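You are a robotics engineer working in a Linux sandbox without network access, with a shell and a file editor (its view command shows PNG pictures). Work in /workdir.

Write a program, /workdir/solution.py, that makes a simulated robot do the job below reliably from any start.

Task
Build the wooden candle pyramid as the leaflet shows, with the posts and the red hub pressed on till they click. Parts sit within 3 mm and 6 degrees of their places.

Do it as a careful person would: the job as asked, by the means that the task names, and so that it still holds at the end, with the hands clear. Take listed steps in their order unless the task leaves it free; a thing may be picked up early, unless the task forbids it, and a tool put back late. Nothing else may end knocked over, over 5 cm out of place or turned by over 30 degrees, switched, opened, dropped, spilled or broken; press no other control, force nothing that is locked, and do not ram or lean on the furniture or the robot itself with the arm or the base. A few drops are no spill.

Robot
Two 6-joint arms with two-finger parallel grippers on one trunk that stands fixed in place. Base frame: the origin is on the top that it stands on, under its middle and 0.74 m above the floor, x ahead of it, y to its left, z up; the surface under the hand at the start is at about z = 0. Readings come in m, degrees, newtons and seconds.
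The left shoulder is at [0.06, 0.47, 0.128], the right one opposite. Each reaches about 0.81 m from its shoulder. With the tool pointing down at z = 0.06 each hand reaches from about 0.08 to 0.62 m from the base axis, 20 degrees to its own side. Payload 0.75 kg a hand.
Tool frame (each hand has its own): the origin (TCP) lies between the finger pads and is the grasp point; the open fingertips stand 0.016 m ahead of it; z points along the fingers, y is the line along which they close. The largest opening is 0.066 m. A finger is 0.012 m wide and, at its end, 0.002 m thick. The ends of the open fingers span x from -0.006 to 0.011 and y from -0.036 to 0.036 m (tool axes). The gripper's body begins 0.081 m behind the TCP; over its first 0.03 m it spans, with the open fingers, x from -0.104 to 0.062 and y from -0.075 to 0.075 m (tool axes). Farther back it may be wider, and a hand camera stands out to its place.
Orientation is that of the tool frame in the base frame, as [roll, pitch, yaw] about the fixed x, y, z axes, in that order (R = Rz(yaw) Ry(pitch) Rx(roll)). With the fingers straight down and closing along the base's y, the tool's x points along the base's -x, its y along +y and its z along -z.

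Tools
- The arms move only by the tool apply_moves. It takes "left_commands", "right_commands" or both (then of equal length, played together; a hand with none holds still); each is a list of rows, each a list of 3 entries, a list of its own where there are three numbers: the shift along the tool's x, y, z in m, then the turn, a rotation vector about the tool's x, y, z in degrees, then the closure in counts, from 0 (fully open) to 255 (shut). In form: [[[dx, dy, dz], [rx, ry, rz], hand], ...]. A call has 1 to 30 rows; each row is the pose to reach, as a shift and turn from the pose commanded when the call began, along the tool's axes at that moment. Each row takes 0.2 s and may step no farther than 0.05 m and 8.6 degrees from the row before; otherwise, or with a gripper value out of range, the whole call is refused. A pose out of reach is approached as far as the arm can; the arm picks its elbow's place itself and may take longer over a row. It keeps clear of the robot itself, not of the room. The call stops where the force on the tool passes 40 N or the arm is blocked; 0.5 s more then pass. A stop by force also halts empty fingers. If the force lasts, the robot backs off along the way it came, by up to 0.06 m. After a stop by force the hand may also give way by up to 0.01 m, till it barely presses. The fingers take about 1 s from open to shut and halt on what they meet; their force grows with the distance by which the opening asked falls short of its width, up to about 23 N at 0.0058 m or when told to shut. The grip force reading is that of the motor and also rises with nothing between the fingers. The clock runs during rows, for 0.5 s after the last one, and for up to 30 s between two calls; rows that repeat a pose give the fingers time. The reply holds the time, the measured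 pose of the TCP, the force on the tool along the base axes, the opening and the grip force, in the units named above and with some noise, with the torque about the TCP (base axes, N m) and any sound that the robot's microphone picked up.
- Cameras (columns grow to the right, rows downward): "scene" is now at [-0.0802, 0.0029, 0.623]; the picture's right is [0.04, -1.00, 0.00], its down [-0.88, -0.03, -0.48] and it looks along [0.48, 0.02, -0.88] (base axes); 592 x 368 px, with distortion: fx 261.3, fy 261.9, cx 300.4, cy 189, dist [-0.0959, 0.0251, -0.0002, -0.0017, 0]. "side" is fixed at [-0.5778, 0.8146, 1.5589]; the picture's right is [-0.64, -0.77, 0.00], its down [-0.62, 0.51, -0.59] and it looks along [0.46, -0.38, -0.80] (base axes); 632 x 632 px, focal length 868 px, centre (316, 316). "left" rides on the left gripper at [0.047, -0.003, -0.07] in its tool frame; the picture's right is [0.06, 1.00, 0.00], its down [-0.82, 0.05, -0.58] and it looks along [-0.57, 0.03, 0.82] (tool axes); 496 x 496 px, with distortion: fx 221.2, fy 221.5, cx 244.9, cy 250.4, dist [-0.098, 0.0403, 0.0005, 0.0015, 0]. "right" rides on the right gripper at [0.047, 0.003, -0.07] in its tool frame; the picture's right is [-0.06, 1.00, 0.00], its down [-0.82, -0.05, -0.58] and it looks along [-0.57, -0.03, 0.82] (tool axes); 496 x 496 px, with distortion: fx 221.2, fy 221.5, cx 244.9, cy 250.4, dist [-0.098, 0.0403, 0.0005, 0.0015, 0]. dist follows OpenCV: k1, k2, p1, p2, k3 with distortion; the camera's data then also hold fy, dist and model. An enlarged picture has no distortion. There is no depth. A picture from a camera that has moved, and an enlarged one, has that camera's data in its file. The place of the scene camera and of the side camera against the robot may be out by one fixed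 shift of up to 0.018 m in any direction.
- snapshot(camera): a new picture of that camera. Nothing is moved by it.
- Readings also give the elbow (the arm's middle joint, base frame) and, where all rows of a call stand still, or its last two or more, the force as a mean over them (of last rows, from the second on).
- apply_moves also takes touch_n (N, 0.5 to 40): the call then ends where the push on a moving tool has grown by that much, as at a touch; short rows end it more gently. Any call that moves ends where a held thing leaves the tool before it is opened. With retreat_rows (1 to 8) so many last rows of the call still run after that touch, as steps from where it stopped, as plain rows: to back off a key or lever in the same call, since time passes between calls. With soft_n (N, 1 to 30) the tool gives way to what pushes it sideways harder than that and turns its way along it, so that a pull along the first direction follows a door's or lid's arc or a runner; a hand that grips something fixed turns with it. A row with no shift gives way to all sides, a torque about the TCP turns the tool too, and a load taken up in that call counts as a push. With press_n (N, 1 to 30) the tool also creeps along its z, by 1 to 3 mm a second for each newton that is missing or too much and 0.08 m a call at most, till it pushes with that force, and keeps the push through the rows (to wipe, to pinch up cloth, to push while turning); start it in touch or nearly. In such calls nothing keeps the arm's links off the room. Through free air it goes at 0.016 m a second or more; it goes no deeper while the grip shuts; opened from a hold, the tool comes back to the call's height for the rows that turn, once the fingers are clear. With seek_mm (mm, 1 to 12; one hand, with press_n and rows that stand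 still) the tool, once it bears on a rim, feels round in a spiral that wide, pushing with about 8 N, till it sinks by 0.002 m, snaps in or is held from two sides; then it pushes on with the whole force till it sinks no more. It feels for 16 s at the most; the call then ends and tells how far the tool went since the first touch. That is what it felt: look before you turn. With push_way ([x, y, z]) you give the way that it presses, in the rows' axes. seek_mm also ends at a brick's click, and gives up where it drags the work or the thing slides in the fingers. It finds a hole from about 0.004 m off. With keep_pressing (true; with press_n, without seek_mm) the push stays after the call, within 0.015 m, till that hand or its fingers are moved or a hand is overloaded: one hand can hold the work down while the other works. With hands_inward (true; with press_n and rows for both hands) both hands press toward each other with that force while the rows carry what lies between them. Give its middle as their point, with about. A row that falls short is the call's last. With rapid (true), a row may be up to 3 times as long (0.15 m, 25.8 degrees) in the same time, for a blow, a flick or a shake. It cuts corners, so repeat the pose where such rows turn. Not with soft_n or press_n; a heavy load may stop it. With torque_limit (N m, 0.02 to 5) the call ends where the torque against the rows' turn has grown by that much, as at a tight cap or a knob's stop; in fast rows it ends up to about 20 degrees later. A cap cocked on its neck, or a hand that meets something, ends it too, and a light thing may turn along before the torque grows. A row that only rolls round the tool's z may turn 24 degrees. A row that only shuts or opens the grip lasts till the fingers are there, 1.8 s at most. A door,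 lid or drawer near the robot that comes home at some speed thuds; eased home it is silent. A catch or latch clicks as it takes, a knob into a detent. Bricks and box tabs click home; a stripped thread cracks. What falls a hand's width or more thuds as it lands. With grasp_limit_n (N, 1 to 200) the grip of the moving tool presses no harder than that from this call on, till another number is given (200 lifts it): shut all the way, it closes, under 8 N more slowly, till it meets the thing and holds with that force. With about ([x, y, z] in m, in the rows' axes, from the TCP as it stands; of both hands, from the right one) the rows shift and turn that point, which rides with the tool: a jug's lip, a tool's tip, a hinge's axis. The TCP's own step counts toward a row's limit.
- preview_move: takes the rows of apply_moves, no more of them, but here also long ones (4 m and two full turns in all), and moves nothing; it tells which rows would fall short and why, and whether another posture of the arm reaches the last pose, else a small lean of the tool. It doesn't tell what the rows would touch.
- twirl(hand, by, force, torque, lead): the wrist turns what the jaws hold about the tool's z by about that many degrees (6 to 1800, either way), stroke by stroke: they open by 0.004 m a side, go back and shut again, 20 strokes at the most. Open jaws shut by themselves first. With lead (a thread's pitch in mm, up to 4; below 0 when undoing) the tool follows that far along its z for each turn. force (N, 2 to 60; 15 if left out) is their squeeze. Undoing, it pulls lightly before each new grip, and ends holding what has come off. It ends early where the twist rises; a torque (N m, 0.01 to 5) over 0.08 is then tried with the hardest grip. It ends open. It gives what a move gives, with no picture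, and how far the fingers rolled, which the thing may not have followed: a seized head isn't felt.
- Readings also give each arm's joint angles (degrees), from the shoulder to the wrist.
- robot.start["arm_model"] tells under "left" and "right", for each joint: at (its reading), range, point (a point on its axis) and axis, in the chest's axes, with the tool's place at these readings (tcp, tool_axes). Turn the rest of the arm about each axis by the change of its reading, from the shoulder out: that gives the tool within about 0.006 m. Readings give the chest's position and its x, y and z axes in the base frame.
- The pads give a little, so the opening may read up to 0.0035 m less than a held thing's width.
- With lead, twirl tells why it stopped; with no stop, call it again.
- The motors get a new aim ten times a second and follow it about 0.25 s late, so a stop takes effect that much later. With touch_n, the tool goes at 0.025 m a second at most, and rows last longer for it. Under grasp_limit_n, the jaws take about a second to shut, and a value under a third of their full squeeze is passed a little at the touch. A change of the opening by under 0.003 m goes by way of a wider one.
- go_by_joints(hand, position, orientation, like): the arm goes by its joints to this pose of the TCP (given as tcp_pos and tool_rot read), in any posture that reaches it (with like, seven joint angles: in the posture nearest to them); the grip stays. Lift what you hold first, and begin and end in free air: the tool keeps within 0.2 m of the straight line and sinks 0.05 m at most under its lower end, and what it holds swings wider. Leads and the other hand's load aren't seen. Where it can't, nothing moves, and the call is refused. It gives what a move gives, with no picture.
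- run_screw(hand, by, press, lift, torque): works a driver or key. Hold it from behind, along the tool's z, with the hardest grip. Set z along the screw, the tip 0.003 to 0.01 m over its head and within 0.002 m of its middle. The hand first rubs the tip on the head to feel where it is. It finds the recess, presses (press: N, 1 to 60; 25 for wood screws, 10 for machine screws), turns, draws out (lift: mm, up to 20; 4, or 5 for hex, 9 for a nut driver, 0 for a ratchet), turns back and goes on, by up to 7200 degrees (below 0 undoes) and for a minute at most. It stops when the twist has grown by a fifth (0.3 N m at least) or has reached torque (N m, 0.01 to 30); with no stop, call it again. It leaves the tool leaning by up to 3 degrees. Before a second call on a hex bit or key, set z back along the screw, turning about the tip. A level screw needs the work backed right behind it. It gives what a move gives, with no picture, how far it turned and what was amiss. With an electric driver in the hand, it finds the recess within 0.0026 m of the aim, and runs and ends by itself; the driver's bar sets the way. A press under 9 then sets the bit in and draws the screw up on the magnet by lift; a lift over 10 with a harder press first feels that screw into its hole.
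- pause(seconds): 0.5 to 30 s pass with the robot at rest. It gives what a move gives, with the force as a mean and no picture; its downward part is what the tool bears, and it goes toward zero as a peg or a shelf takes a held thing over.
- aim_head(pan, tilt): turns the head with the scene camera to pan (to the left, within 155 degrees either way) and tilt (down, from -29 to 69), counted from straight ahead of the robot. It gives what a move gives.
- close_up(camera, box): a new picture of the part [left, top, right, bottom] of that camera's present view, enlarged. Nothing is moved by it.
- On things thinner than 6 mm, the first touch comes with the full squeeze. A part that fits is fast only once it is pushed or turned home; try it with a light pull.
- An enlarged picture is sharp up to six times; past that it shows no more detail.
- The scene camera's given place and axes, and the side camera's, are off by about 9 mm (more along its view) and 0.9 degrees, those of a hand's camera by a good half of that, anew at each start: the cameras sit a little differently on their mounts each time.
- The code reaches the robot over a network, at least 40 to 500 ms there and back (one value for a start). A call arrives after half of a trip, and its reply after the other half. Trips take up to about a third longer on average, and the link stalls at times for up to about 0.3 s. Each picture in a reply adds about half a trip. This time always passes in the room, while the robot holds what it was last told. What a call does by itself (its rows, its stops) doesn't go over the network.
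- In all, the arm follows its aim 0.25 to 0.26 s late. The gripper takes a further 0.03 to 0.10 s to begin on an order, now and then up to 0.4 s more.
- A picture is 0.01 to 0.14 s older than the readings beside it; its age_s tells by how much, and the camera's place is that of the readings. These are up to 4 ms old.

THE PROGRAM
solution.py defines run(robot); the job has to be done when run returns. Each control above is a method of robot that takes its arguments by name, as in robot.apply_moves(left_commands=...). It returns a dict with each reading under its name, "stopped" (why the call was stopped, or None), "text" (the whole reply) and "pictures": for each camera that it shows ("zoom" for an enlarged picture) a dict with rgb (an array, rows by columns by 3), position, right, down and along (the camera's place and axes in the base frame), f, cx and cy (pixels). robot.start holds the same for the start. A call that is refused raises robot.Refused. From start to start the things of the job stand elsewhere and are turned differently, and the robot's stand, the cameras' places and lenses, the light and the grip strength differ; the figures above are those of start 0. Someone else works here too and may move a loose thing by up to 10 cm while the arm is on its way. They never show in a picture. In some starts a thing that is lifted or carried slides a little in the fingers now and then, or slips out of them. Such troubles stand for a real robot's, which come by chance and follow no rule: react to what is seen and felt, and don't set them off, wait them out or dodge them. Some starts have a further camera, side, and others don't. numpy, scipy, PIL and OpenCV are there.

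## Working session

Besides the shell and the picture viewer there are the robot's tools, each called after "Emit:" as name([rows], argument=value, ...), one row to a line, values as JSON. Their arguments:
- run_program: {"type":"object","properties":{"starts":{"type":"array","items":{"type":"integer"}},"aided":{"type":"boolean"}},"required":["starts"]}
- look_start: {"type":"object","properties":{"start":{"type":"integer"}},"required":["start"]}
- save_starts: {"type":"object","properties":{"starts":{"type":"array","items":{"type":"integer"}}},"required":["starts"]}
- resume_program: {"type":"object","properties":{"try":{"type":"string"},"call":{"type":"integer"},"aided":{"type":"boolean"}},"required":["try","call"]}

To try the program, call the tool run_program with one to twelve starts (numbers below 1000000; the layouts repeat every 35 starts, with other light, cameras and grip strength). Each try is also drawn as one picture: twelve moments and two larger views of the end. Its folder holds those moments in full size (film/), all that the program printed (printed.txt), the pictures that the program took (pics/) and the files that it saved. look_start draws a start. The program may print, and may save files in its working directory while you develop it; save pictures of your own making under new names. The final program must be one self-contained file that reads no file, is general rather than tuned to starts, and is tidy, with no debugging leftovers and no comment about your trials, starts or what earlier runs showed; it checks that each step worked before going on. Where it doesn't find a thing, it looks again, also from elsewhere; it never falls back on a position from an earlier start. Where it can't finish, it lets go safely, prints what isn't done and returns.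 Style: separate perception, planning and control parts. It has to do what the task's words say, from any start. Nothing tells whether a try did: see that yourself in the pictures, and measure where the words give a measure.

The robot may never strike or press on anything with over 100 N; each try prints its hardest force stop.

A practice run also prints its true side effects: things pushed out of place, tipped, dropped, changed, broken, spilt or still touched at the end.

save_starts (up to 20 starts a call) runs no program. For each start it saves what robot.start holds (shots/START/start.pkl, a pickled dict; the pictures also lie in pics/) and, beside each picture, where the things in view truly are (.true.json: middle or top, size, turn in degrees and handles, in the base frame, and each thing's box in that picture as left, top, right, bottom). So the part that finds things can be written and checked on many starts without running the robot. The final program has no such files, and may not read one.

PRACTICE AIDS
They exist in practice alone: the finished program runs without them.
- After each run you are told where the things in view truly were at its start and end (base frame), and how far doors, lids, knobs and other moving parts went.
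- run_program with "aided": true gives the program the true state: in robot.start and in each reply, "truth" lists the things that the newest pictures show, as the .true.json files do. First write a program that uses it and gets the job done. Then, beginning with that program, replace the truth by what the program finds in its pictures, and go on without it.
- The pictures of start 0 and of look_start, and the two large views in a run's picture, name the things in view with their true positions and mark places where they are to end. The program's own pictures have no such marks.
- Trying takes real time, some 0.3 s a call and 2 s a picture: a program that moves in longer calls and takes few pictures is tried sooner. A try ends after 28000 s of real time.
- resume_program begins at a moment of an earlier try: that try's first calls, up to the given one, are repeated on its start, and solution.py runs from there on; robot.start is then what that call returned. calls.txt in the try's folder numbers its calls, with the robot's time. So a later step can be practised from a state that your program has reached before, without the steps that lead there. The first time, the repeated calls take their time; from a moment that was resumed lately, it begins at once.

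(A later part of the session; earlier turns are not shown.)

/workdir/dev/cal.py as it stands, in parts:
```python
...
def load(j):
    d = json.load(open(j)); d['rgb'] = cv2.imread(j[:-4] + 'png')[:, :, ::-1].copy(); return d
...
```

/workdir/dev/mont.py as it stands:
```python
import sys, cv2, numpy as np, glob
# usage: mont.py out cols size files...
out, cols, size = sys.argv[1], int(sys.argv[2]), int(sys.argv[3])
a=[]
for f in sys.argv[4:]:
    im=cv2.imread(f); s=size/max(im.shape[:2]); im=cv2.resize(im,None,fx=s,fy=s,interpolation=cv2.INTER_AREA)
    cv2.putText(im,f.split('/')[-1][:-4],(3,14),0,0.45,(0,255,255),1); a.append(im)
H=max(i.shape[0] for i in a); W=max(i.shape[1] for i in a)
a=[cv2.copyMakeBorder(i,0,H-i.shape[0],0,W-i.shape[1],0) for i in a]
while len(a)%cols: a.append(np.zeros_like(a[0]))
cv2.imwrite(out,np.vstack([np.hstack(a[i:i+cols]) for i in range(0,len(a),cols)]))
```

```bash
cd /workdir && cat runs/036_start145/printed.txt; wc -l runs/036_start145/calls.txt; ls runs/036_start145; ls runs/036_start145/pics | wc -l; cat dev/trace.py; cat dev/f.sh; sed -n 1,5p runs/036_start145/calls.txt | cut -c1-300
```

```text
Setback: the turntable is not in the hand as it should be
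Setback: the turntable is not in the hand as it should be
Setback: stopped in row 13 (right hand): the held thing left the tool; the commanded pose is now the measured one
Setback: the vane would not go in
Setback: the vane did not go home
Setback: the vane did not go home
Not done: fitting 1 x hub
812 runs/036_start145/calls.txt
calls.txt
film
film.png
pics
printed.txt
solution.py
652


# ---------------------------------------------------------------- development tracing (not in the final file)
import os, time, traceback, pickle
np.set_printoptions(precision=2, suppress=True, linewidth=220)
LOG = open('log.txt', 'w'); T00 = time.time(); ST = dict(call=0, fit=0, t=0.0, truth=[]); CPU = collections.Counter()
def log(*a): print(f'[{ST["call"]}|{ST["t"]:.0f}]', *a, file=LOG, flush=True)
def patch(cls, name):
    def deco(f):
        old = getattr(cls, name)
        def new(self, *a, **k): return f(old, self, *a, **k)
        setattr(cls, name, new)
    return deco
def timed(cls, name):
    @patch(cls, name)
    def _(old, self, *a, **k):
        t = time.process_time()
        try: return old(self, *a, **k)
        finally: CPU[name] += time.process_time() - t
def pz(f): return f'{f[:3,3].round(1)} yaw {yaw_of(f):.0f} tilt {tilt_of(f):.1f}'
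@patch(Rig, 'call')
def _(old, self, name, **k):
    r = old(self, name, **k); ST['call'] += 1; ST['t'] = r.get('time', ST['t'])
    if r.get('truth'): ST['truth'] = r['truth']
    extra = [l for l in r['text'].split('\n') if l and not l.startswith(('left', 'right', 'time', 'chest', 'head')) and 'stops so far' not in l]
    if extra and name != 'close_up': log('  TEXT', extra, r.get('stopped'))
    return r
FITS = []
@patch(Eyes, 'fit')
def _(old, self, camera, view, body, change=np.eye(4)):
    prior = self.belief.between(camera, body)[0]; f = old(self, camera, view, body, change); FITS.append((f, difference(prior, f.frame))); return f
@patch(Eyes, 'measure')
def _(old, self, camera, view, body, *a):
    FITS.clear(); ok = old(self, camera, view, body, *a); ST['fit'] += 1
    f, d = max(FITS, key=lambda e: e[0].merit())
    log(f'  fit {ST["fit"]} {camera.name} {body.kind.name} {"ok" if ok else "FAIL"} sup', '/'.join(f'{e[0].support:.2f}' for e in FITS), f'n {f.count:.0f} sur {f.surprise:.1f}', d)
    os.makedirs('fits', exist_ok=True); im = view.rgb.copy()
    for p in Outline(view, body.kind.solid, f.frame, self.others(camera, body), count=400).pixels:
        cv2.circle(im, tuple(np.round(p * 16).astype(int)), 10, (0, 255, 255), -1, cv2.LINE_AA, 4)
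    cv2.putText(im, f'{body.kind.name} {f.support:.2f}', (4, 44), 0, 0.6, (255, 255, 0), 2)
    cv2.imwrite(f'fits/{ST["fit"]:03d}.jpg', im[:, :, ::-1], [1, 85])
    return ok
@patch(Eyes, 'measure_turning')
def _(old, self, camera, view, body):
    y = yaw_of(body.world()); ok = old(self, camera, view, body); log(f'  turned {body.kind.name} by {wrap(yaw_of(body.world()) - y):.1f} lead {ST["lead"]:.0f}'); return ok
@patch(Eyes, 'find_mount')
def _(old, self, hand):
    ok = old(self, hand); log('mount', hand.name, ok, difference(np.eye(4), hand.camera.frame)); return ok
def state(hand): return f'F {hand.read("ft_force")} gap {hand.gap} q {hand.arm.joints.round(0)}'
@patch(Worker, 'travel')
def _(old, self, hand, joints, *a):
    sp = self.planner.roadway(hand); log(f'travel {hand.name} to', hand.kinematics.forward(joints)[:3, 3].round(), joints.round(), f'room {sp.room(hand.joints()):.1f} {sp.room(joints):.1f}')
    return old(self, hand, joints, *a)
@patch(Worker, 'pick')
def _(old, self, move):
    g = move.grip; log(f'===== PICK {move.part.kind.name} {move.hand.name} cost {move.cost:.1f} grip {HANDLING[move.part.kind].grips.index(g)} spare {g.spare} at', pz(move.part.world()), 'spot' if move.spot is not None else '')
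    old(self, move); log('  in hand', difference(move.hold, inverse(move.part.frame)), state(move.hand))
@patch(Worker, 'reach_for')
def _(old, self, move):
    old(self, move); log('  grasp miss', difference(move.part.world() @ move.hold, move.hand.world()), state(move.hand))
@patch(Worker, 'crank')
def _(old, self, move): log('===== CRANK', move.hand.name); old(self, move)
@patch(Worker, 'fit')
def _(old, self, hand, seat, frame): log('----- FIT', seat.kind.name, hand.name, pz(frame)); old(self, hand, seat, frame)
@patch(Worker, 'set_down')
def _(old, self, hand, frame): log('----- SET DOWN', hand.load.kind.name, pz(frame)); ST['seat'] = None; old(self, hand, frame)
@patch(Worker, 'line_up')
def _(old, self, hand, seat, offset, run_up):
    n = ST['call']; ST['seat'] = seat; old(self, hand, seat, offset, run_up); log(f'  lined up in {ST["call"] - n - 1}', self.miss(hand, seat, offset), 'aside', (offset @ rot(Z * hand.arm.joints[0]))[:2])
@patch(Worker, 'watch_from_aside')
def _(old, self, hand, seat):
    m = self.miss(hand, seat); FITS.clear(); old(self, hand, seat); log('  head says', (self.miss(hand, seat) - m)[:5], ' '.join(f'{f.support:.2f}/{f.count:.0f}' for f, _ in FITS))
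@patch(Dial, 'read')
def _(old, self, seats):
    r = old(self, seats); ST['lead'] = r[1]; return r
@patch(Hand, 'stroke')
def _(old, self, way, *a):
    old(self, way, *a)
    if self.load: log(f'  stroke {way[2]:.1f}', JOB.worker.miss(self, ST['seat']) if ST.get('seat') and ST['seat'].kind is self.load.kind else '', state(self))
@patch(Hand, 'glide')
def _(old, self, tool, *a):
    old(self, tool, *a)
    if self.load: log('  glide off by', difference(shift(*tool[:3, 3]), shift(*self.world()[:3, 3]))[:3] @ rot(Z * self.arm.joints[0]), JOB.worker.miss(self, ST['seat']) if ST.get('seat') and ST['seat'].kind is self.load.kind else '', state(self))
@patch(Hand, 'approach')
def _(old, self, tool, way, keep=False):
    old(self, tool, way, keep)
    if self.load: log('    approach off by', (self.world()[:3, 3] - tool[:3, 3]) @ rot(Z * self.arm.joints[0]), 'joints', self.arm.joints - self.motor_joints(tool), 'drag', self.drag, 'keep' if np.any(keep) else '')
@patch(Worker, 'look_back')
def _(old, self, hand, part):
    ST['seat'] = None; old(self, hand, part); seat = [s for s in self.scene.seats if s.part is part]
    log('  LEFT', part.kind.name, 'seated ' + str(difference(seat[0].nearest(part.world()), part.world())) if seat else 'loose ' + pz(part.world()))
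    near = [t for t in ST['truth'] if part.kind.name in t['name']]
    if near:
        t = min(near, key=lambda t: norm(np.array(t['centre']) * 1000 - carry(part.world(), part.kind.solid.bounds()[0]))); log('  TRUTH', np.array(t['centre']) * 1000, t['yaw'], t['tilt'], 'believed', pz(part.world()))
@patch(Planner, 'swing')
def _(old, self, *a):
    r = old(self, *a); log(f'  swing gain {r[0]:.0f} by {5 * len(r[1])}'); return r
@patch(Scene, 'forget')
def _(old, self, thing): log('  FORGET', thing.kind.name, pz(thing.world())); old(self, thing)
@patch(Survey, 'confirm')
def _(old, self, camera, thing, rivals):
    ok = old(self, camera, thing, rivals)
    if ok: log('  FOUND', thing.kind.name, pz(thing.world()))
    return ok
PRES = []
@patch(Survey, 'presence')
def _(old, self, camera, view, thing, *a):
    p = old(self, camera, view, thing, *a); PRES.append(f'{thing.kind.name[:3]} {p:.2f}')
    if a: log('  in seat?', PRES[-1])
    return p
@patch(Survey, 'doubts')
def _(old, self):
    PRES.clear(); r = old(self); log('  presence', ', '.join(PRES), 'DOUBTS' if r else '', *[t.kind.name for t in r]); return r
@patch(Setback, '__init__')
def _(old, self, *a): log('!!!!! SETBACK', *a); old(self, *a)
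@patch(Job, 'prepare')
def _(old, self):
    old(self); log('prepared; lost', [t.kind.name for t in self.scene.lost()], 'offsets', *(h.arm.offsets for h in self.hands), 'table', self.scene.table)
    for t in ST['truth']:
        if 'base' in t['name']: log('  base error', self.scene.one(BASE).world()[:2, 3] - np.array(t['centre'][:2]) * 1000)
for c, n in ((Planner, 'next_move'), (Planner, 'spot_for'), (Planner, 'seat_for'), (Space, 'route'), (Eyes, 'measure'), (Eyes, 'measure_turning'), (Survey, 'search')): timed(c, n)
def run(robot):
    global JOB
    try:
        JOB = Job(robot); JOB.run()
    except Exception:
        log('CRASH', traceback.format_exc()); raise
    finally:
        log('END free', [s.kind.name for s in JOB.scene.free()], 'real', round(time.time() - T00), 'cpu', round(time.process_time()), {k: round(v) for k, v in CPU.items()})
f () 
{ 
    grep -v "presence" runs/${RUN:-028}_start$1/log.txt | grep -n "" | awk -F: -v a="$2" -v b="$3" '{split($2,x,"|"); c=substr(x[1],2)+0; if (c>=a && c<=b) print}' | cut -d: -f2- | cut -c1-${4:-190}
}
1 0.9 s go_by_joints
2 5.4 s apply_moves
3 6.4 s go_by_joints
4 11.2 s apply_moves
5 12.6 s aim_head
```

```bash
cd /workdir && cat src/c_parts.py && sed -n 1,140p src/k_plan.py
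```

```text
# ======================================================================================
# The kit. Each part's origin lies in the face on which it rests once it is fitted.
# ======================================================================================

PLATE_TOP, WASHER_TOP, CUP_FLOOR, DISC_TOP, POST_SHOULDER, HUB_SEAT = 16, 19, 18, 8, 105, 140
POST_SPAN, CUP_SPAN, PEG_RING, SLOT_RING = 74, 82, 34, 21
PEG_BEARINGS = (-90, 30, 150)
BLADE_TWIST, RACK_TOP, SHAFT_TOP, VANE_SEAT = 28.6, 20, 152, 17.2
FINGER_TIP = 16


def make_base():
    solid = Solid().turned([(103, 0), (104.8, 1.3), (104.8, 8.4), (103.5, 10.2), (101.6, 10.3, RED),
                            (102.15, 11), (100.6, 12.1, WOOD), (100.3, 14.8), (99.2, 16),
                            (13.75, 16, BRASS), (13.75, 19), (2.93, 19), (2.93, 30), (1.95, 31), (0, 31)], WOOD)
    for side in (-1, 1):
        solid.turned([(3.95, 16), (3.95, 27), (2.75, 28.2), (0, 28.2)], WOOD, (side * POST_SPAN, 0))
        solid.turned([(13.2, 16), (16.8, 18.15), (8.9, 18.3), (8.9, 29.2), (0, 29.2)], BRASS, (0, side * CUP_SPAN))
    return solid


def make_turntable():
    solid = Solid().turned([(0, 0), (49.4, 0), (50, 0.6), (50, 3.1, RED), (50.3, 4), (50, 4.95, WHITE), (50, 7.1),
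                            (49.4, 8), (10.3, 8, WOOD), (10.3, 12), (6, 20.5), (7, 26), (7, 78), (3, 86.1, STEEL),
                            (2.95, 150.6), (1.6, 152), (0, 152)], WHITE)
    for angle in PEG_BEARINGS:
        solid.turned([(2.4, 8), (2.4, 14.8), (1.7, 15.8), (0, 15.8)], BRASS, heading(angle)[:2] * PEG_RING)
    return solid


def make_snowman():
    return Solid().turned([(0, 0), (10.3, 0), (11.5, 2.9), (11.5, 14.5), (10.75, 19), (9.6, 22), (7.1, 24.6, RED),
                           (7.85, 26.2), (6.85, 28.1), (6.2, 28.1, WHITE), (7.85, 31.5), (7.8, 34.5), (7, 37.5),
                           (5.9, 39, BLACK), (9, 39), (9, 40.5), (5.75, 40.5), (6.1, 50), (0, 50)], WHITE)


def make_post():
    return Solid().turned([(0, 0), (11, 0), (11, 14), (6.5, 19), (8.95, 24), (9, 28, RED), (9.75, 29), (9, 30, WOOD),
                           (9.05, 33.5), (6.5, 50), (6.5, 74), (8.95, 82), (8.95, 87, RED), (9.75, 88),
                           (8.95, 89, WOOD), (8.95, 105), (3.95, 105), (3.95, 119.8), (2.85, 121), (0, 121)], WOOD)


def make_candle():
    return Solid().turned([(0, 0), (6.35, 0), (7, 0.9), (7, 47), (2, 55), (0, 55)], RED)


def make_crossbar():
    solid = Solid().box((-90, 90), (-11, 11), (0, 12), RED)
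    for x, radius in ((-POST_SPAN, 4.4), (0, 3.7), (POST_SPAN, 4.4)):
        solid.turned([(radius, 12.02), (0, 12.02)], HOLE, (x, 0))
    return solid


def make_hub():
    solid = Solid().turned([(0, 0), (30, 0), (30, 16), (7.4, 16, BRASS), (7.4, 31.7), (3, 35), (4.5, 39),
                            (1.1, 44), (0, 44)], RED)
    for angle in range(0, 360, 60):
        solid.box((17.55, 24.45), (-2.45, 2.45), (15.95, 16.02), HOLE, spin(angle))
    return solid


def make_vane():
    solid = Solid().box((-5.9, 35.9), (-4.25, 4.25), (0, 10.2), WOOD)
    peg = [(x, y, z) for x in (-1, 1) for y in (-1, 1) for z in (0, -12)]
    tip = [(x * 2.2, y * 1.2, -13.2) for x in (-1, 1) for y in (-1, 1)]
    solid.block(np.vstack([np.array(peg) * (3.15, 2.15, 1), tip]), WOOD)
    blade = shift(z=5) @ pose(rot(X * BLADE_TWIST))
    edge = [(28, 9), (77.6, 20.4), (82.6, 19.6), (94.4, 13), (96.1, 9.7)]
    solid.slab(edge + [(x, -y) for x, y in edge], -1.15, 1.15, WOOD, blade)
    middle = np.array([74.1, 0])
    for angle in range(0, 360, 72):
        rim = [middle + heading(angle + turn)[:2] * r for turn, r in ((-36, 3.83), (0, 9.25), (36, 3.83))]
        solid.slab([middle] + rim, 1.15, 1.2, RED, blade)
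    return solid


def make_rack():
    solid = Solid().box((-20, 20), (-150, 150), (0, RACK_TOP), BROWN)
    for y in range(-125, 126, 50):
        solid.box((-3.5, 3.5), (y - 2.5, y + 2.5), (RACK_TOP - 0.05, RACK_TOP + 0.02), HOLE)
    return solid


def make_leaflet():
    """The card leans back; its origin is the middle of its front edge."""
    return Solid().slab([(0, 0), (195, 0), (151, 262)], -211, 211, PAPER, pose(rot(X * 90)))


@functools.lru_cache(64)
def make_fingers(gap, knuckles=True):
    """The two fingers in the tool's frame."""
    solid = Solid()
    tip = [(x, y, FINGER_TIP) for x in (-3, 7) for y in (0, 1.7)]
    root = [(-19.6, 4.6, -30), (-19.6, 22.4, -30), (16, 5.5, -30), (16, 22.4, -30)]
    knuckle = list(itertools.product((-27, 26), (4, 27), (-31, -81)))
    for side in (-1, 1):
        for corners in (tip + root, knuckle)[:1 + knuckles]:
            solid.block((np.array(corners) + Y * gap / 2) * (1, side, 1), GRIPPER)
    return solid


def make_palm():
    """The gripper's rail, motor and two cameras, in the tool's frame."""
    solid = Solid().box((-22, 22), (-75, 75), (-114, -81), GRIPPER).box((-30, 24), (-21, 21), (-165, -110), GRIPPER)
    housing = [(-58, -118), (-97, -98), (-114, -124), (-74, -148), (-24, -140), (-24, -120)]
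    return solid.box((22, 62), (-11, 11), (-98, -69), GRIPPER).slab(housing, -23, 23, GRIPPER, pose(rot(X * 90)))


def make_links():
    """The arm's links, each in the frame of the joint that moves it."""
    links = ([((-45, 45), (-52, 52), (-55, 25))],
             [((-22, 22), (-52, 52), (-20, 50)), ((-17, 17), (-17, 17), (50, 290)), ((-20, 82), (-50, 50), (268, 322))],
             [((-20, 20), (-50, 50), (-20, 45)), ((-17, 17), (-17, 17), (45, 200))],
             [((-24, 28), (-32, 32), (-100, 16))],
             [((-45, 20), (-24, 24), (-20, 45))])
    return [functools.reduce(lambda solid, box: solid.box(*box, GRIPPER), boxes, Solid()) for boxes in links]


def make_stand():
    """The fixed parts of the robot: the arms' feet and the head's mast."""
    solid = Solid().turned([(48, 0), (48, 60), (28, 60), (28, 125), (0, 125)], GRIPPER)
    solid.box((-24, 24), (-24, 24), (0, 520), GRIPPER, pose(rot(Y * -19.5), (0, 0, 110)))
    for y in (-470, 470):
        solid.slab([108 * heading(22.5 + 45 * k)[:2] for k in range(8)], 0, 6, BLACK, shift(60, y))
        solid.turned([(68, 6), (68, 78), (0, 78)], GRIPPER, (60, y))
        solid.box((-130, 0), (y - 50, y + 50), (0, 50), GRIPPER)
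    return solid


def make_room(low, high, walled):
    """What lies beyond the table's edges: a wall, or else a neighbour that is to be left alone."""
    solid = Solid()
    for turn, edge, wall in zip((0, 90, 180, 270), (high[0], high[1], -low[0], -low[1]), walled):
        solid.box((edge, edge + 3000), (-3000, 3000), (-5, 1500 if wall else 5), PAPER, spin(turn))
    return solid


def lying(z, pitch, roll=0.0):
    return pose(rot(Y * pitch) @ rot(X * roll), Z * z)


class Kind:
    """A sort of thing. It looks the same after a turn by its period; a period of 0 means it is round.

    Its rests are the ways in which it stays on a level surface, the usual one first."""

    def __init__(self, name, count, solid, colour, period, rests=(np.eye(4),)):
        self.name, self.count, self.solid, self.colour = name, count, solid, colour
        self.period, self.rests = period, rests
        self.cloud = solid.cloud(max(8, solid.bounds()[1] / 15))

    def yaws(self, rest):
        """The headings in which it looks different enough to be searched for."""
        if self is LEAFLET:
            return range(-30, 31, 3)
        if tilt_of(rest) < 1 and self.period < 180 or self is BASE:
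            return [0]
        return np.arange(0, self.period if self.period == 180 else 360, min(10, 600 / self.solid.bounds()[1]))

    def leans(self, frame):
        """By what angle a thing at this frame is off each of its rests."""
        if self.period < 180:
            return np.array([abs(tilt_of(frame) - tilt_of(rest)) for rest in self.rests])
        return np.array([angle_between(frame[2, :3], rest[2, :3]) for rest in self.rests])

    def lowest(self, frame):
        return carry(frame, self.cloud)[:, 2].min()

    def landed(self, frame):
        """A frame turned like this one, with the thing's middle over the origin and its lowest point on the table."""
        turned = pose(frame[:3, :3])
        return moved(turned, -np.r_[carry(turned, self.solid.bounds()[0])[:2], self.lowest(turned)])


UPRIGHT = np.eye(4)
LEAFLET = Kind('leaflet', 1, make_leaflet(), PAPER, 360)
BASE = Kind('base', 1, make_base(), WOOD, 180)
RACK = Kind('rack', 1, make_rack(), BROWN, 180)
TURNTABLE = Kind('turntable', 1, make_turntable(), WHITE, 120, (UPRIGHT, lying(50, 108.5)))
CROSSBAR = Kind('crossbar', 1, make_crossbar(), RED, 180, (UPRIGHT, lying(11, 0, 90)))
HUB = Kind('hub', 1, make_hub(), RED, 60, (UPRIGHT, lying(30, 90), lying(32.4, 134)))
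VANE = Kind('vane', 6, make_vane(), WOOD, 360, (lying(13, 9.7, -31.5), lying(5.5, -7.7, -79), lying(13, 3.8, 158)))
POST = Kind('post', 2, make_post(), WOOD, 0, (UPRIGHT, lying(11.3, 91.2)))
SNOWMAN = Kind('snowman', 3, make_snowman(), WHITE, 0, (UPRIGHT, lying(12.8, 95.5)))
CANDLE = Kind('candle', 2, make_candle(), RED, 0, (UPRIGHT, lying(7, 90)))
KINDS = (LEAFLET, BASE, RACK, TURNTABLE, CROSSBAR, HUB, VANE, POST, SNOWMAN, CANDLE)
STAYERS, RIDERS = (LEAFLET, BASE, RACK), (SNOWMAN, VANE)
RACK_SEATS = [shift(y=y) @ spin(yaw) @ lying(RACK_TOP + 1, 4) for y in range(-125, 126, 50) for yaw in (0, 180)]
PALM, LINKS, STAND = make_palm(), make_links(), make_stand()

# The leaflet's steps after the base: which kind goes onto which, and where.
STEPS = ((TURNTABLE, BASE, [shift(z=WASHER_TOP)]),
         (SNOWMAN, TURNTABLE, [spin(angle) @ shift(PEG_RING, 0, DISC_TOP) for angle in PEG_BEARINGS]),
         (POST, BASE, [shift(x, 0, PLATE_TOP) for x in (-POST_SPAN, POST_SPAN)]),
         (CANDLE, BASE, [shift(0, y, CUP_FLOOR) for y in (-CUP_SPAN, CUP_SPAN)]),
         (CROSSBAR, BASE, [shift(z=PLATE_TOP + POST_SHOULDER)]),
         (HUB, TURNTABLE, [shift(z=HUB_SEAT)]),
         (VANE, HUB, [spin(angle) @ shift(SLOT_RING, 0, VANE_SEAT) for angle in range(0, 360, 60)]))


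# ======================================================================================
# Planning: which hand takes which part where, and by which grip
# ======================================================================================

class Grip:
    """The tool's frame in a part's, and the opening with which to take it. A spare grip only serves to move it."""

    def __init__(self, cost, frame, gap, spare=False):
        self.cost, self.frame, self.gap, self.spare = cost, frame, gap, spare


def nip(frame, yaw, pitch, beyond=0.0):
    """The tool on a straight part, with the fingertips this far beyond the frame's origin."""
    return frame @ pose(aimed(yaw, pitch)) @ shift(-2, 0, beyond - FINGER_TIP)


def round_grips(z, depth, gap, best, fallen_z, beyond):
    """Grips on a turned part at the height z, with the TCP short of its axis by depth.

    The flat ones are for a fallen part, also narrower and shallower for where it lies against something."""
    grips = [Grip(abs(pitch - best) / 12, pose(aimed(0, pitch), Z * z) @ shift(-1, 0, -depth), gap, pitch < 0)
             for pitch in (10, 20, 30, 40, -15, -30)]
    for pitch, side in itertools.product((90, 75, 60, 52, 45), (1, -1)):
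        deep = beyond - (90 - pitch) / 15
        grips += [Grip(cost, nip(shift(z=fallen_z), 0, side * pitch, reach), opening, True)
                  for cost, reach, opening in ((3, deep, gap), (5, deep, gap / 2 + 8), (8, max(deep - 4, 1.5), gap / 2 + 8))]
    return grips


def crossbar_grips():
    grips = [Grip(abs(pitch - 20) / 12 + abs(x) / 15, nip(shift(x, 0, 5), 180, pitch), 40, abs(x) > 30 or pitch < 0)
             for x in (0, -30, 30, -60, 60, -78, 78) for pitch in (-30, -15, 5, 20, 35)]
    return grips + [Grip(3 + abs(x) / 15, nip(pose(rot(X * -90), (x, 0, 6)), yaw, pitch), 28, True)
                    for x in (0, -40, 40) for yaw in (0, 180) for pitch in (-20, 0, 25)]


def vane_grips():
    grips = [Grip(abs(pitch - 22) / 12, nip(shift(1, 0, 3.5), 180, pitch), 22, pitch > 30) for pitch in (10, 20, 30, 40)]
    for yaw, pitch in itertools.product((0, 180), (10, 25, -10, 40, -30)):
        for roll in range(0, 360, 15):
            stem = pose(rot(X * roll), (14, 0, 5.1))
            grips.append(Grip(1 + abs(wrap(roll, 90)) / 30, nip(stem, yaw, pitch, 3 + abs(wrap(roll, 90)) / 20), 24, True))
        for roll in (0, 180):
            blade = pose(rot(X * (BLADE_TWIST + roll)), (54, 0, 5))
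            grips.append(Grip(4, nip(blade, yaw, pitch, 3.5), 48, True))
    peg = pose(rot(X * 180), (0, 0, -6))
    return grips + [Grip(3, nip(peg, yaw, pitch, 2), 18, True) for yaw in (90, -90) for pitch in (22, -22, 32, -32)]


class Landing:
    """A way to set a part down: the attitude in which it is let go, and the rest into which it settles."""

    def __init__(self, kind, rest, attitude):
        self.kind, self.rest, self.attitude = kind, rest, kind.landed(attitude)

    @functools.lru_cache(4096)
    def suits(self, grip):
        tools = [self.attitude @ turn @ grip.frame for turn in HANDLING[self.kind].spins]
        return any(tool[2, 2] < FLATTEST and clears_table(tool, grip.gap) for tool in tools)


class Handling:
    """How a kind is held and fitted.

    parting: the opening that lets it go; rim: its height over the seat where it meets it;
    tips: for a rest, an attitude from which it tips into that;
    lead: how far beyond the seat to aim, along the arm and along the camera's sight."""

    def __init__(self, kind, grips, parting, rim, tips=(), clicks=False, lead=(-0.1, 0)):
        self.parting, self.rim, self.clicks, self.lead = parting, rim, clicks, lead
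        self.spins = [spin(angle) for angle in range(0, 360, kind.period if kind.period >= 180 else 15)]
        seen = [carry(inverse(grip.frame), kind.cloud) for grip in grips]
        self.grips = [grip for grip, points in zip(grips, seen)
                      if PALM.distance(points).min() > 10 and make_fingers(grip.gap).distance(points).min() > 0]
        self.usual = [grip for grip in self.grips if not grip.spare]
        self.landings = [Landing(kind, *way) for way in sorted([*enumerate(kind.rests), *tips], key=FIRST)]


HANDLING = {
    TURNTABLE: Handling(TURNTABLE, round_grips(50, 4, 40, 28, 50, 12), 40, 12, [(0, lying(0, 28))]),
    SNOWMAN: Handling(SNOWMAN, round_grips(15, 9, 38, 28, 19.5, 9), 36, 7.8, lead=(-0.55, -0.55)),
    POST: Handling(POST, round_grips(52, 4, 36, 20, 56, 8), 34, 11.5, clicks=True, lead=(-0.45, 0)),
    CANDLE: Handling(CANDLE, round_grips(38, 6, 32, 22, 40, 5), 30, 11, lead=(-0.85, 0.9)),
    CROSSBAR: Handling(CROSSBAR, crossbar_grips(), 38, 16, [(0, lying(0, 0, 50))]),
    HUB: Handling(HUB, round_grips(26, 10, 34, 20, 28, 8), 32, 12, [(0, lying(0, 28))], clicks=True),
    VANE: Handling(VANE, vane_grips(), 17, 12, [(0, lying(0, 4, -50)), (1, lying(0, -4, -108))], lead=(-0.1, -0.2)),
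}
STAND_OFF, LIFT, FLATTEST = 45, 35, -0.45
Move = collections.namedtuple('Move', 'cost hand part grip hold spot')


def strain(joints):
    """How awkward a posture is: near the end of the reach or of a joint's range, or twisted."""
    if not is_sound(joints) or joints[2] < 30 or joints[4] < 16 or (np.abs(joints[[3, 5]]) > 158).any():
        return np.inf
    short = np.array([48 - joints[2], joints[2] - 140, 38 - joints[4], joints[4] - 105, abs(joints[5]) - 135,
                      80 - wrist_radius(joints)]).clip(0)
    return float(abs(joints[3]) / 60 + abs(joints[5]) / 90 + short @ (0.15, 0.1, 0.12, 0.1, 0.1, 0.08))


class Reach:
    """The best way for a hand to hold a part by one grip in one of several frames.

    Its floor is known at once; its cost, which counts the room round the hand, is worked out on demand."""

    def __init__(self, space, frames, grip, rise=LIFT):
        self.space, self.grip, self.rise, self.frame = space, grip, rise, None
        tools = [(frame @ grip.frame, frame) for frame in frames if frame[2] @ grip.frame[:, 2] < FLATTEST]
        self.options = sorted(((strain(space.kinematics.solve(tool)) + 3 * space.dislike(tool), frame)
                               for tool, frame in tools), key=FIRST)
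        self.floor = self.options[0][0] if self.options else np.inf

    def cost(self):
        best = np.inf
        for floor, frame in self.options:
            if floor >= best - 0.3:
                break
            tool = frame @ self.grip.frame
            ways = (-STAND_OFF * tool[:3, 2], Z * self.rise)
            cost = max(floor, *(strain(self.space.kinematics.solve(moved(tool, way))) - 1 for way in ways))
            room = self.space.room_along(tool, *ways, enough=8.0) if cost < best else -1
            cost += (8 - room) / 3 if room >= 0 else np.inf
            if cost < best and -np.inf < self.space.room_at(moved(tool, ways[0] + Z * 50), enough=0.0) < 0:
                cost += 4
            if cost < best:
                best, self.frame = cost, frame
        return best

    def hold(self, part):
        """The tool's frame in the part's."""
        return inverse(part.world()) @ self.frame @ self.grip.frame


def cheapest(choices, count=1, limit=np.inf):
    """The best few of the choices (extra cost, reaches, anything), each with its whole cost first."""
    best = []
    for floor, extra, reaches, about in sorted(((extra + sum(reach.floor for reach in reaches), extra, reaches, about)
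```

```bash
cd /workdir && python - <<'EOF'
import glob, json, numpy as np
js = sorted(glob.glob('runs/036_start145/pics/*_zoom.json'))
print(len(js))
for j in js[130:260]:
    m = json.load(open(j)); print(j.split('/')[-1][:3], np.round(np.array(m['position'])*1000).astype(int), round(m['f']), end=' | ')
EOF
sed -n 330,384p src/k_plan.py
```

```text
322
308 [ 270 -297  136] 369 | 312 [ 270 -296  151] 284 | 314 [167 -26 150] 297 | 320 [165 -32 161] 469 | 322 [-83   0 621] 310 | 325 [156 114 149] 496 | 327 [162 106 124] 374 | 332 [163  96 143] 256 | 335 [301 156 162] 215 | 337 [301 156 140] 219 | 338 [-83   0 621] 1145 | 349 [294 169 164] 442 | 350 [-83   0 621] 310 | 354 [193 -63 138] 646 | 356 [196 -72 112] 521 | 360 [200 -78 130] 439 | 362 [218  83 150] 334 | 364 [220  84 129] 326 | 365 [-83   0 621] 1233 | 373 [221  82 138] 320 | 376 [219  87 125] 327 | 377 [-83   0 621] 1233 | 383 [220  85 132] 318 | 385 [220  87 123] 327 | 386 [-83   0 621] 1233 | 391 [220  88 107] 323 | 395 [211 106 147] 633 | 396 [-83   0 621] 310 | 399 [152  39 139] 649 | 402 [159  31 112] 520 | 406 [160  24 130] 439 | 408 [438  96 152] 357 | 410 [435  95 129] 348 | 411 [-83   0 621] 1068 | 416 [438  93 114] 350 | 420 [440 109 154] 634 | 421 [-83   0 621] 310 | 425 [274 326 134] 359 | 427 [274 323 104] 326 | 431 [273 323 123] 297 | 433 [337  79 285] 302 | 435 [335  79 264] 303 | 436 [-83   0 621] 979 | 441 [335  80 228] 304 | 442 [-83   0 621] 1074 | 447 [336  79 222] 300 | 450 [336  78 209] 303 | 454 [337  82 251] 339 | 455 [-83   0 621] 310 | 460 [ 254 -344  114] 626 | 462 [ 240 -345   88] 495 | 466 [ 232 -344  108] 420 | 470 [299 -43 270] 356 | 472 [299 -42 253] 362 | 473 [-83   0 621] 1153 | 480 [291 -58 278] 614 | 481 [-83   0 621] 310 | 485 [113 227  92] 489 | 487 [122 245  71] 440 | 492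 [124 256  91] 270 | 494 [282 103 283] 258 | 496 [285  97 271] 362 | 497 [-83   0 621] 1983 | 504 [286  93 276] 363 | 506 [286  94 275] 385 | 507 [-83   0 621] 1969 | 515 [286  95 281] 385 | 517 [287  92 275] 389 | 518 [-83   0 621] 1969 | 524 [286  93 280] 389 | 526 [286  93 276] 388 | 527 [-83   0 621] 1983 | 531 [285  94 282] 393 | 533 [288  90 275] 392 | 534 [-83   0 621] 1985 | 538 [287  91 281] 396 | 540 [288  91 277] 389 | 541 [-83   0 621] 1969 | 545 [289  92 285] 395 | 547 [285  88 278] 386 | 548 [-83   0 621] 1971 | 552 [285  88 285] 393 | 555 [290  86 279] 388 | 556 [-83   0 621] 1971 | 561 [290  89 285] 396 | 565 [369  99 300] 407 | 567 [368 100 279] 381 | 568 [-83   0 621] 1785 | 573 [368 102 285] 383 | 575 [365  96 281] 381 | 576 [-83   0 621] 1785 | 581 [363  96 288] 386 | 583 [362  96 282] 373 | 584 [-83   0 621] 1963 | 596 [355  88 273] 335 | 599 [-83   0 621] 310 | 601 [-83   0 621] 1233 | 602 [-83   0 621] 1937 | 603 [-83   0 621] 1650 | 604 [-83   0 621] 1806 | 605 [-83   0 621] 1837 | 606 [-83   0 621] 1922 | 609 [394  44 312] 384 | 611 [397  50 298] 355 | 612 [-83   0 621] 1304 | 618 [394  51 308] 364 | 621 [396  50 299] 351 | 622 [-83   0 621] 1280 | 629 [396  54 285] 331 | 634 [386  61 328] 383 | 635 [-83   0 621] 310 | 639 [215 375 107] 498 | 641 [214 393  80] 462 | 645 [216 401 106] 391 | 647 [264  23 312] 385 | 649 [262  20 288] 384 | 650 [-83   0 621] 1535 | 658 [262  23 302] 386 | 660 [263  21 291] 385 | 661 [-83   0 621] 1559 | 666 [262  21 303] 385 | 668 [265  21 292] 385 | 669 [-83   0 621] 1574 | 672 [265  22 275] 356 | 676 [259  24 320] 409 | 677 [-83   0 621] 310 | 680 [336 211 145] 507 | 682 [341 211 117] 464 | 686 [347 210 139] 389 | 689 [291  96 307] 384 |         spots = (shift(*place) @ spin(yaw) for place in places for yaw in yaws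)
        return [spot for spot in spots if self.scene.clearance(kind, spot @ landing.attitude, *absent) > 22]


class Aim:
    """The odds of where seats truly are, against where one hand's camera sees them: along and across its sight."""

    PLACES = grid(*[np.linspace(-3.6, 3.6, 25)] * 2)
    FRESH = (1 + np.square(PLACES).sum(1) / 1.5) ** -2.5

    def __init__(self):
        self.odds = self.FRESH / self.FRESH.sum()

    def chances(self, aims):
        """How likely a part goes in at each of these aims, for each true place."""
        return 0.02 + 0.9 * np.exp(-(cdist(aims, self.PLACES) / 1.5) ** 3)

    def best(self):
        return self.PLACES[(self.chances(self.PLACES) @ self.odds).argmax()]

    def learn(self, aim, entered):
        chance = self.chances([aim])[0]
        odds = self.odds * (chance if entered else 1 - chance)
        self.odds = odds / odds.sum()

    def renew(self):
        """Allows for another part and posture."""
        self.odds = 0.85 * self.odds + 0.15 * self.FRESH / self.FRESH.sum()


def rim_height(kind):
    """The height over its seat where a part first meets the pyramid."""
    return SHAFT_TOP + WASHER_TOP - PLATE_TOP - POST_SHOULDER if kind is CROSSBAR else HANDLING[kind].rim


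def is_steady(kind, grip):
    """Whether this grip is near enough to one that is meant for fitting the part."""
    handling = HANDLING[kind]
    steps = [difference(turn @ usual.frame, grip.frame) for usual in handling.usual for turn in handling.spins]
    return abs(grip.frame[2, 1]) < 0.14 and any(norm(step[:3]) < 20 and norm(step[3:]) < 25 for step in steps)


def squarings(kind, hold):
    """The rolls by which a part may square itself between the closing fingers."""
    askew = wrap(bearing(hold[1:3, 1]), 90)
    if kind is not VANE or abs(hold[0, 1]) > 0.5 or abs(askew) < 8:
        return [np.eye(4)]
    return [shift(z=5.1) @ pose(rot(X * roll)) @ shift(z=-5.1) for roll in (0, askew, askew - 90 * np.sign(askew))]


def slides(load):
    """The larger changes of a part that has slid between the fingers; `load` is its frame in the tool's."""
    pinch = shift(z=FINGER_TIP / 2)
    steps = [pose(rot(Y * angle)) for angle in (12, -12, 25, -25, 40, -40)] + [shift(*way) for way in (8 * X, -8 * X, 8 * Z)]
    return [inverse(load) @ pinch @ step @ inverse(pinch) @ load for step in steps]
```

```bash
cd /workdir && P=runs/036_start145/pics; python dev/mont.py /tmp/m.png 4 400 $P/496_zoom.png $P/497_zoom.png $P/506_zoom.png $P/507_zoom.png $P/517_zoom.png $P/518_zoom.png $P/533_zoom.png $P/534_zoom.png $P/567_zoom.png $P/568_zoom.png $P/583_zoom.png $P/584_zoom.png $P/596_zoom.png $P/601_zoom.png $P/611_zoom.png $P/629_zoom.png
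```

```text
(no output)
```

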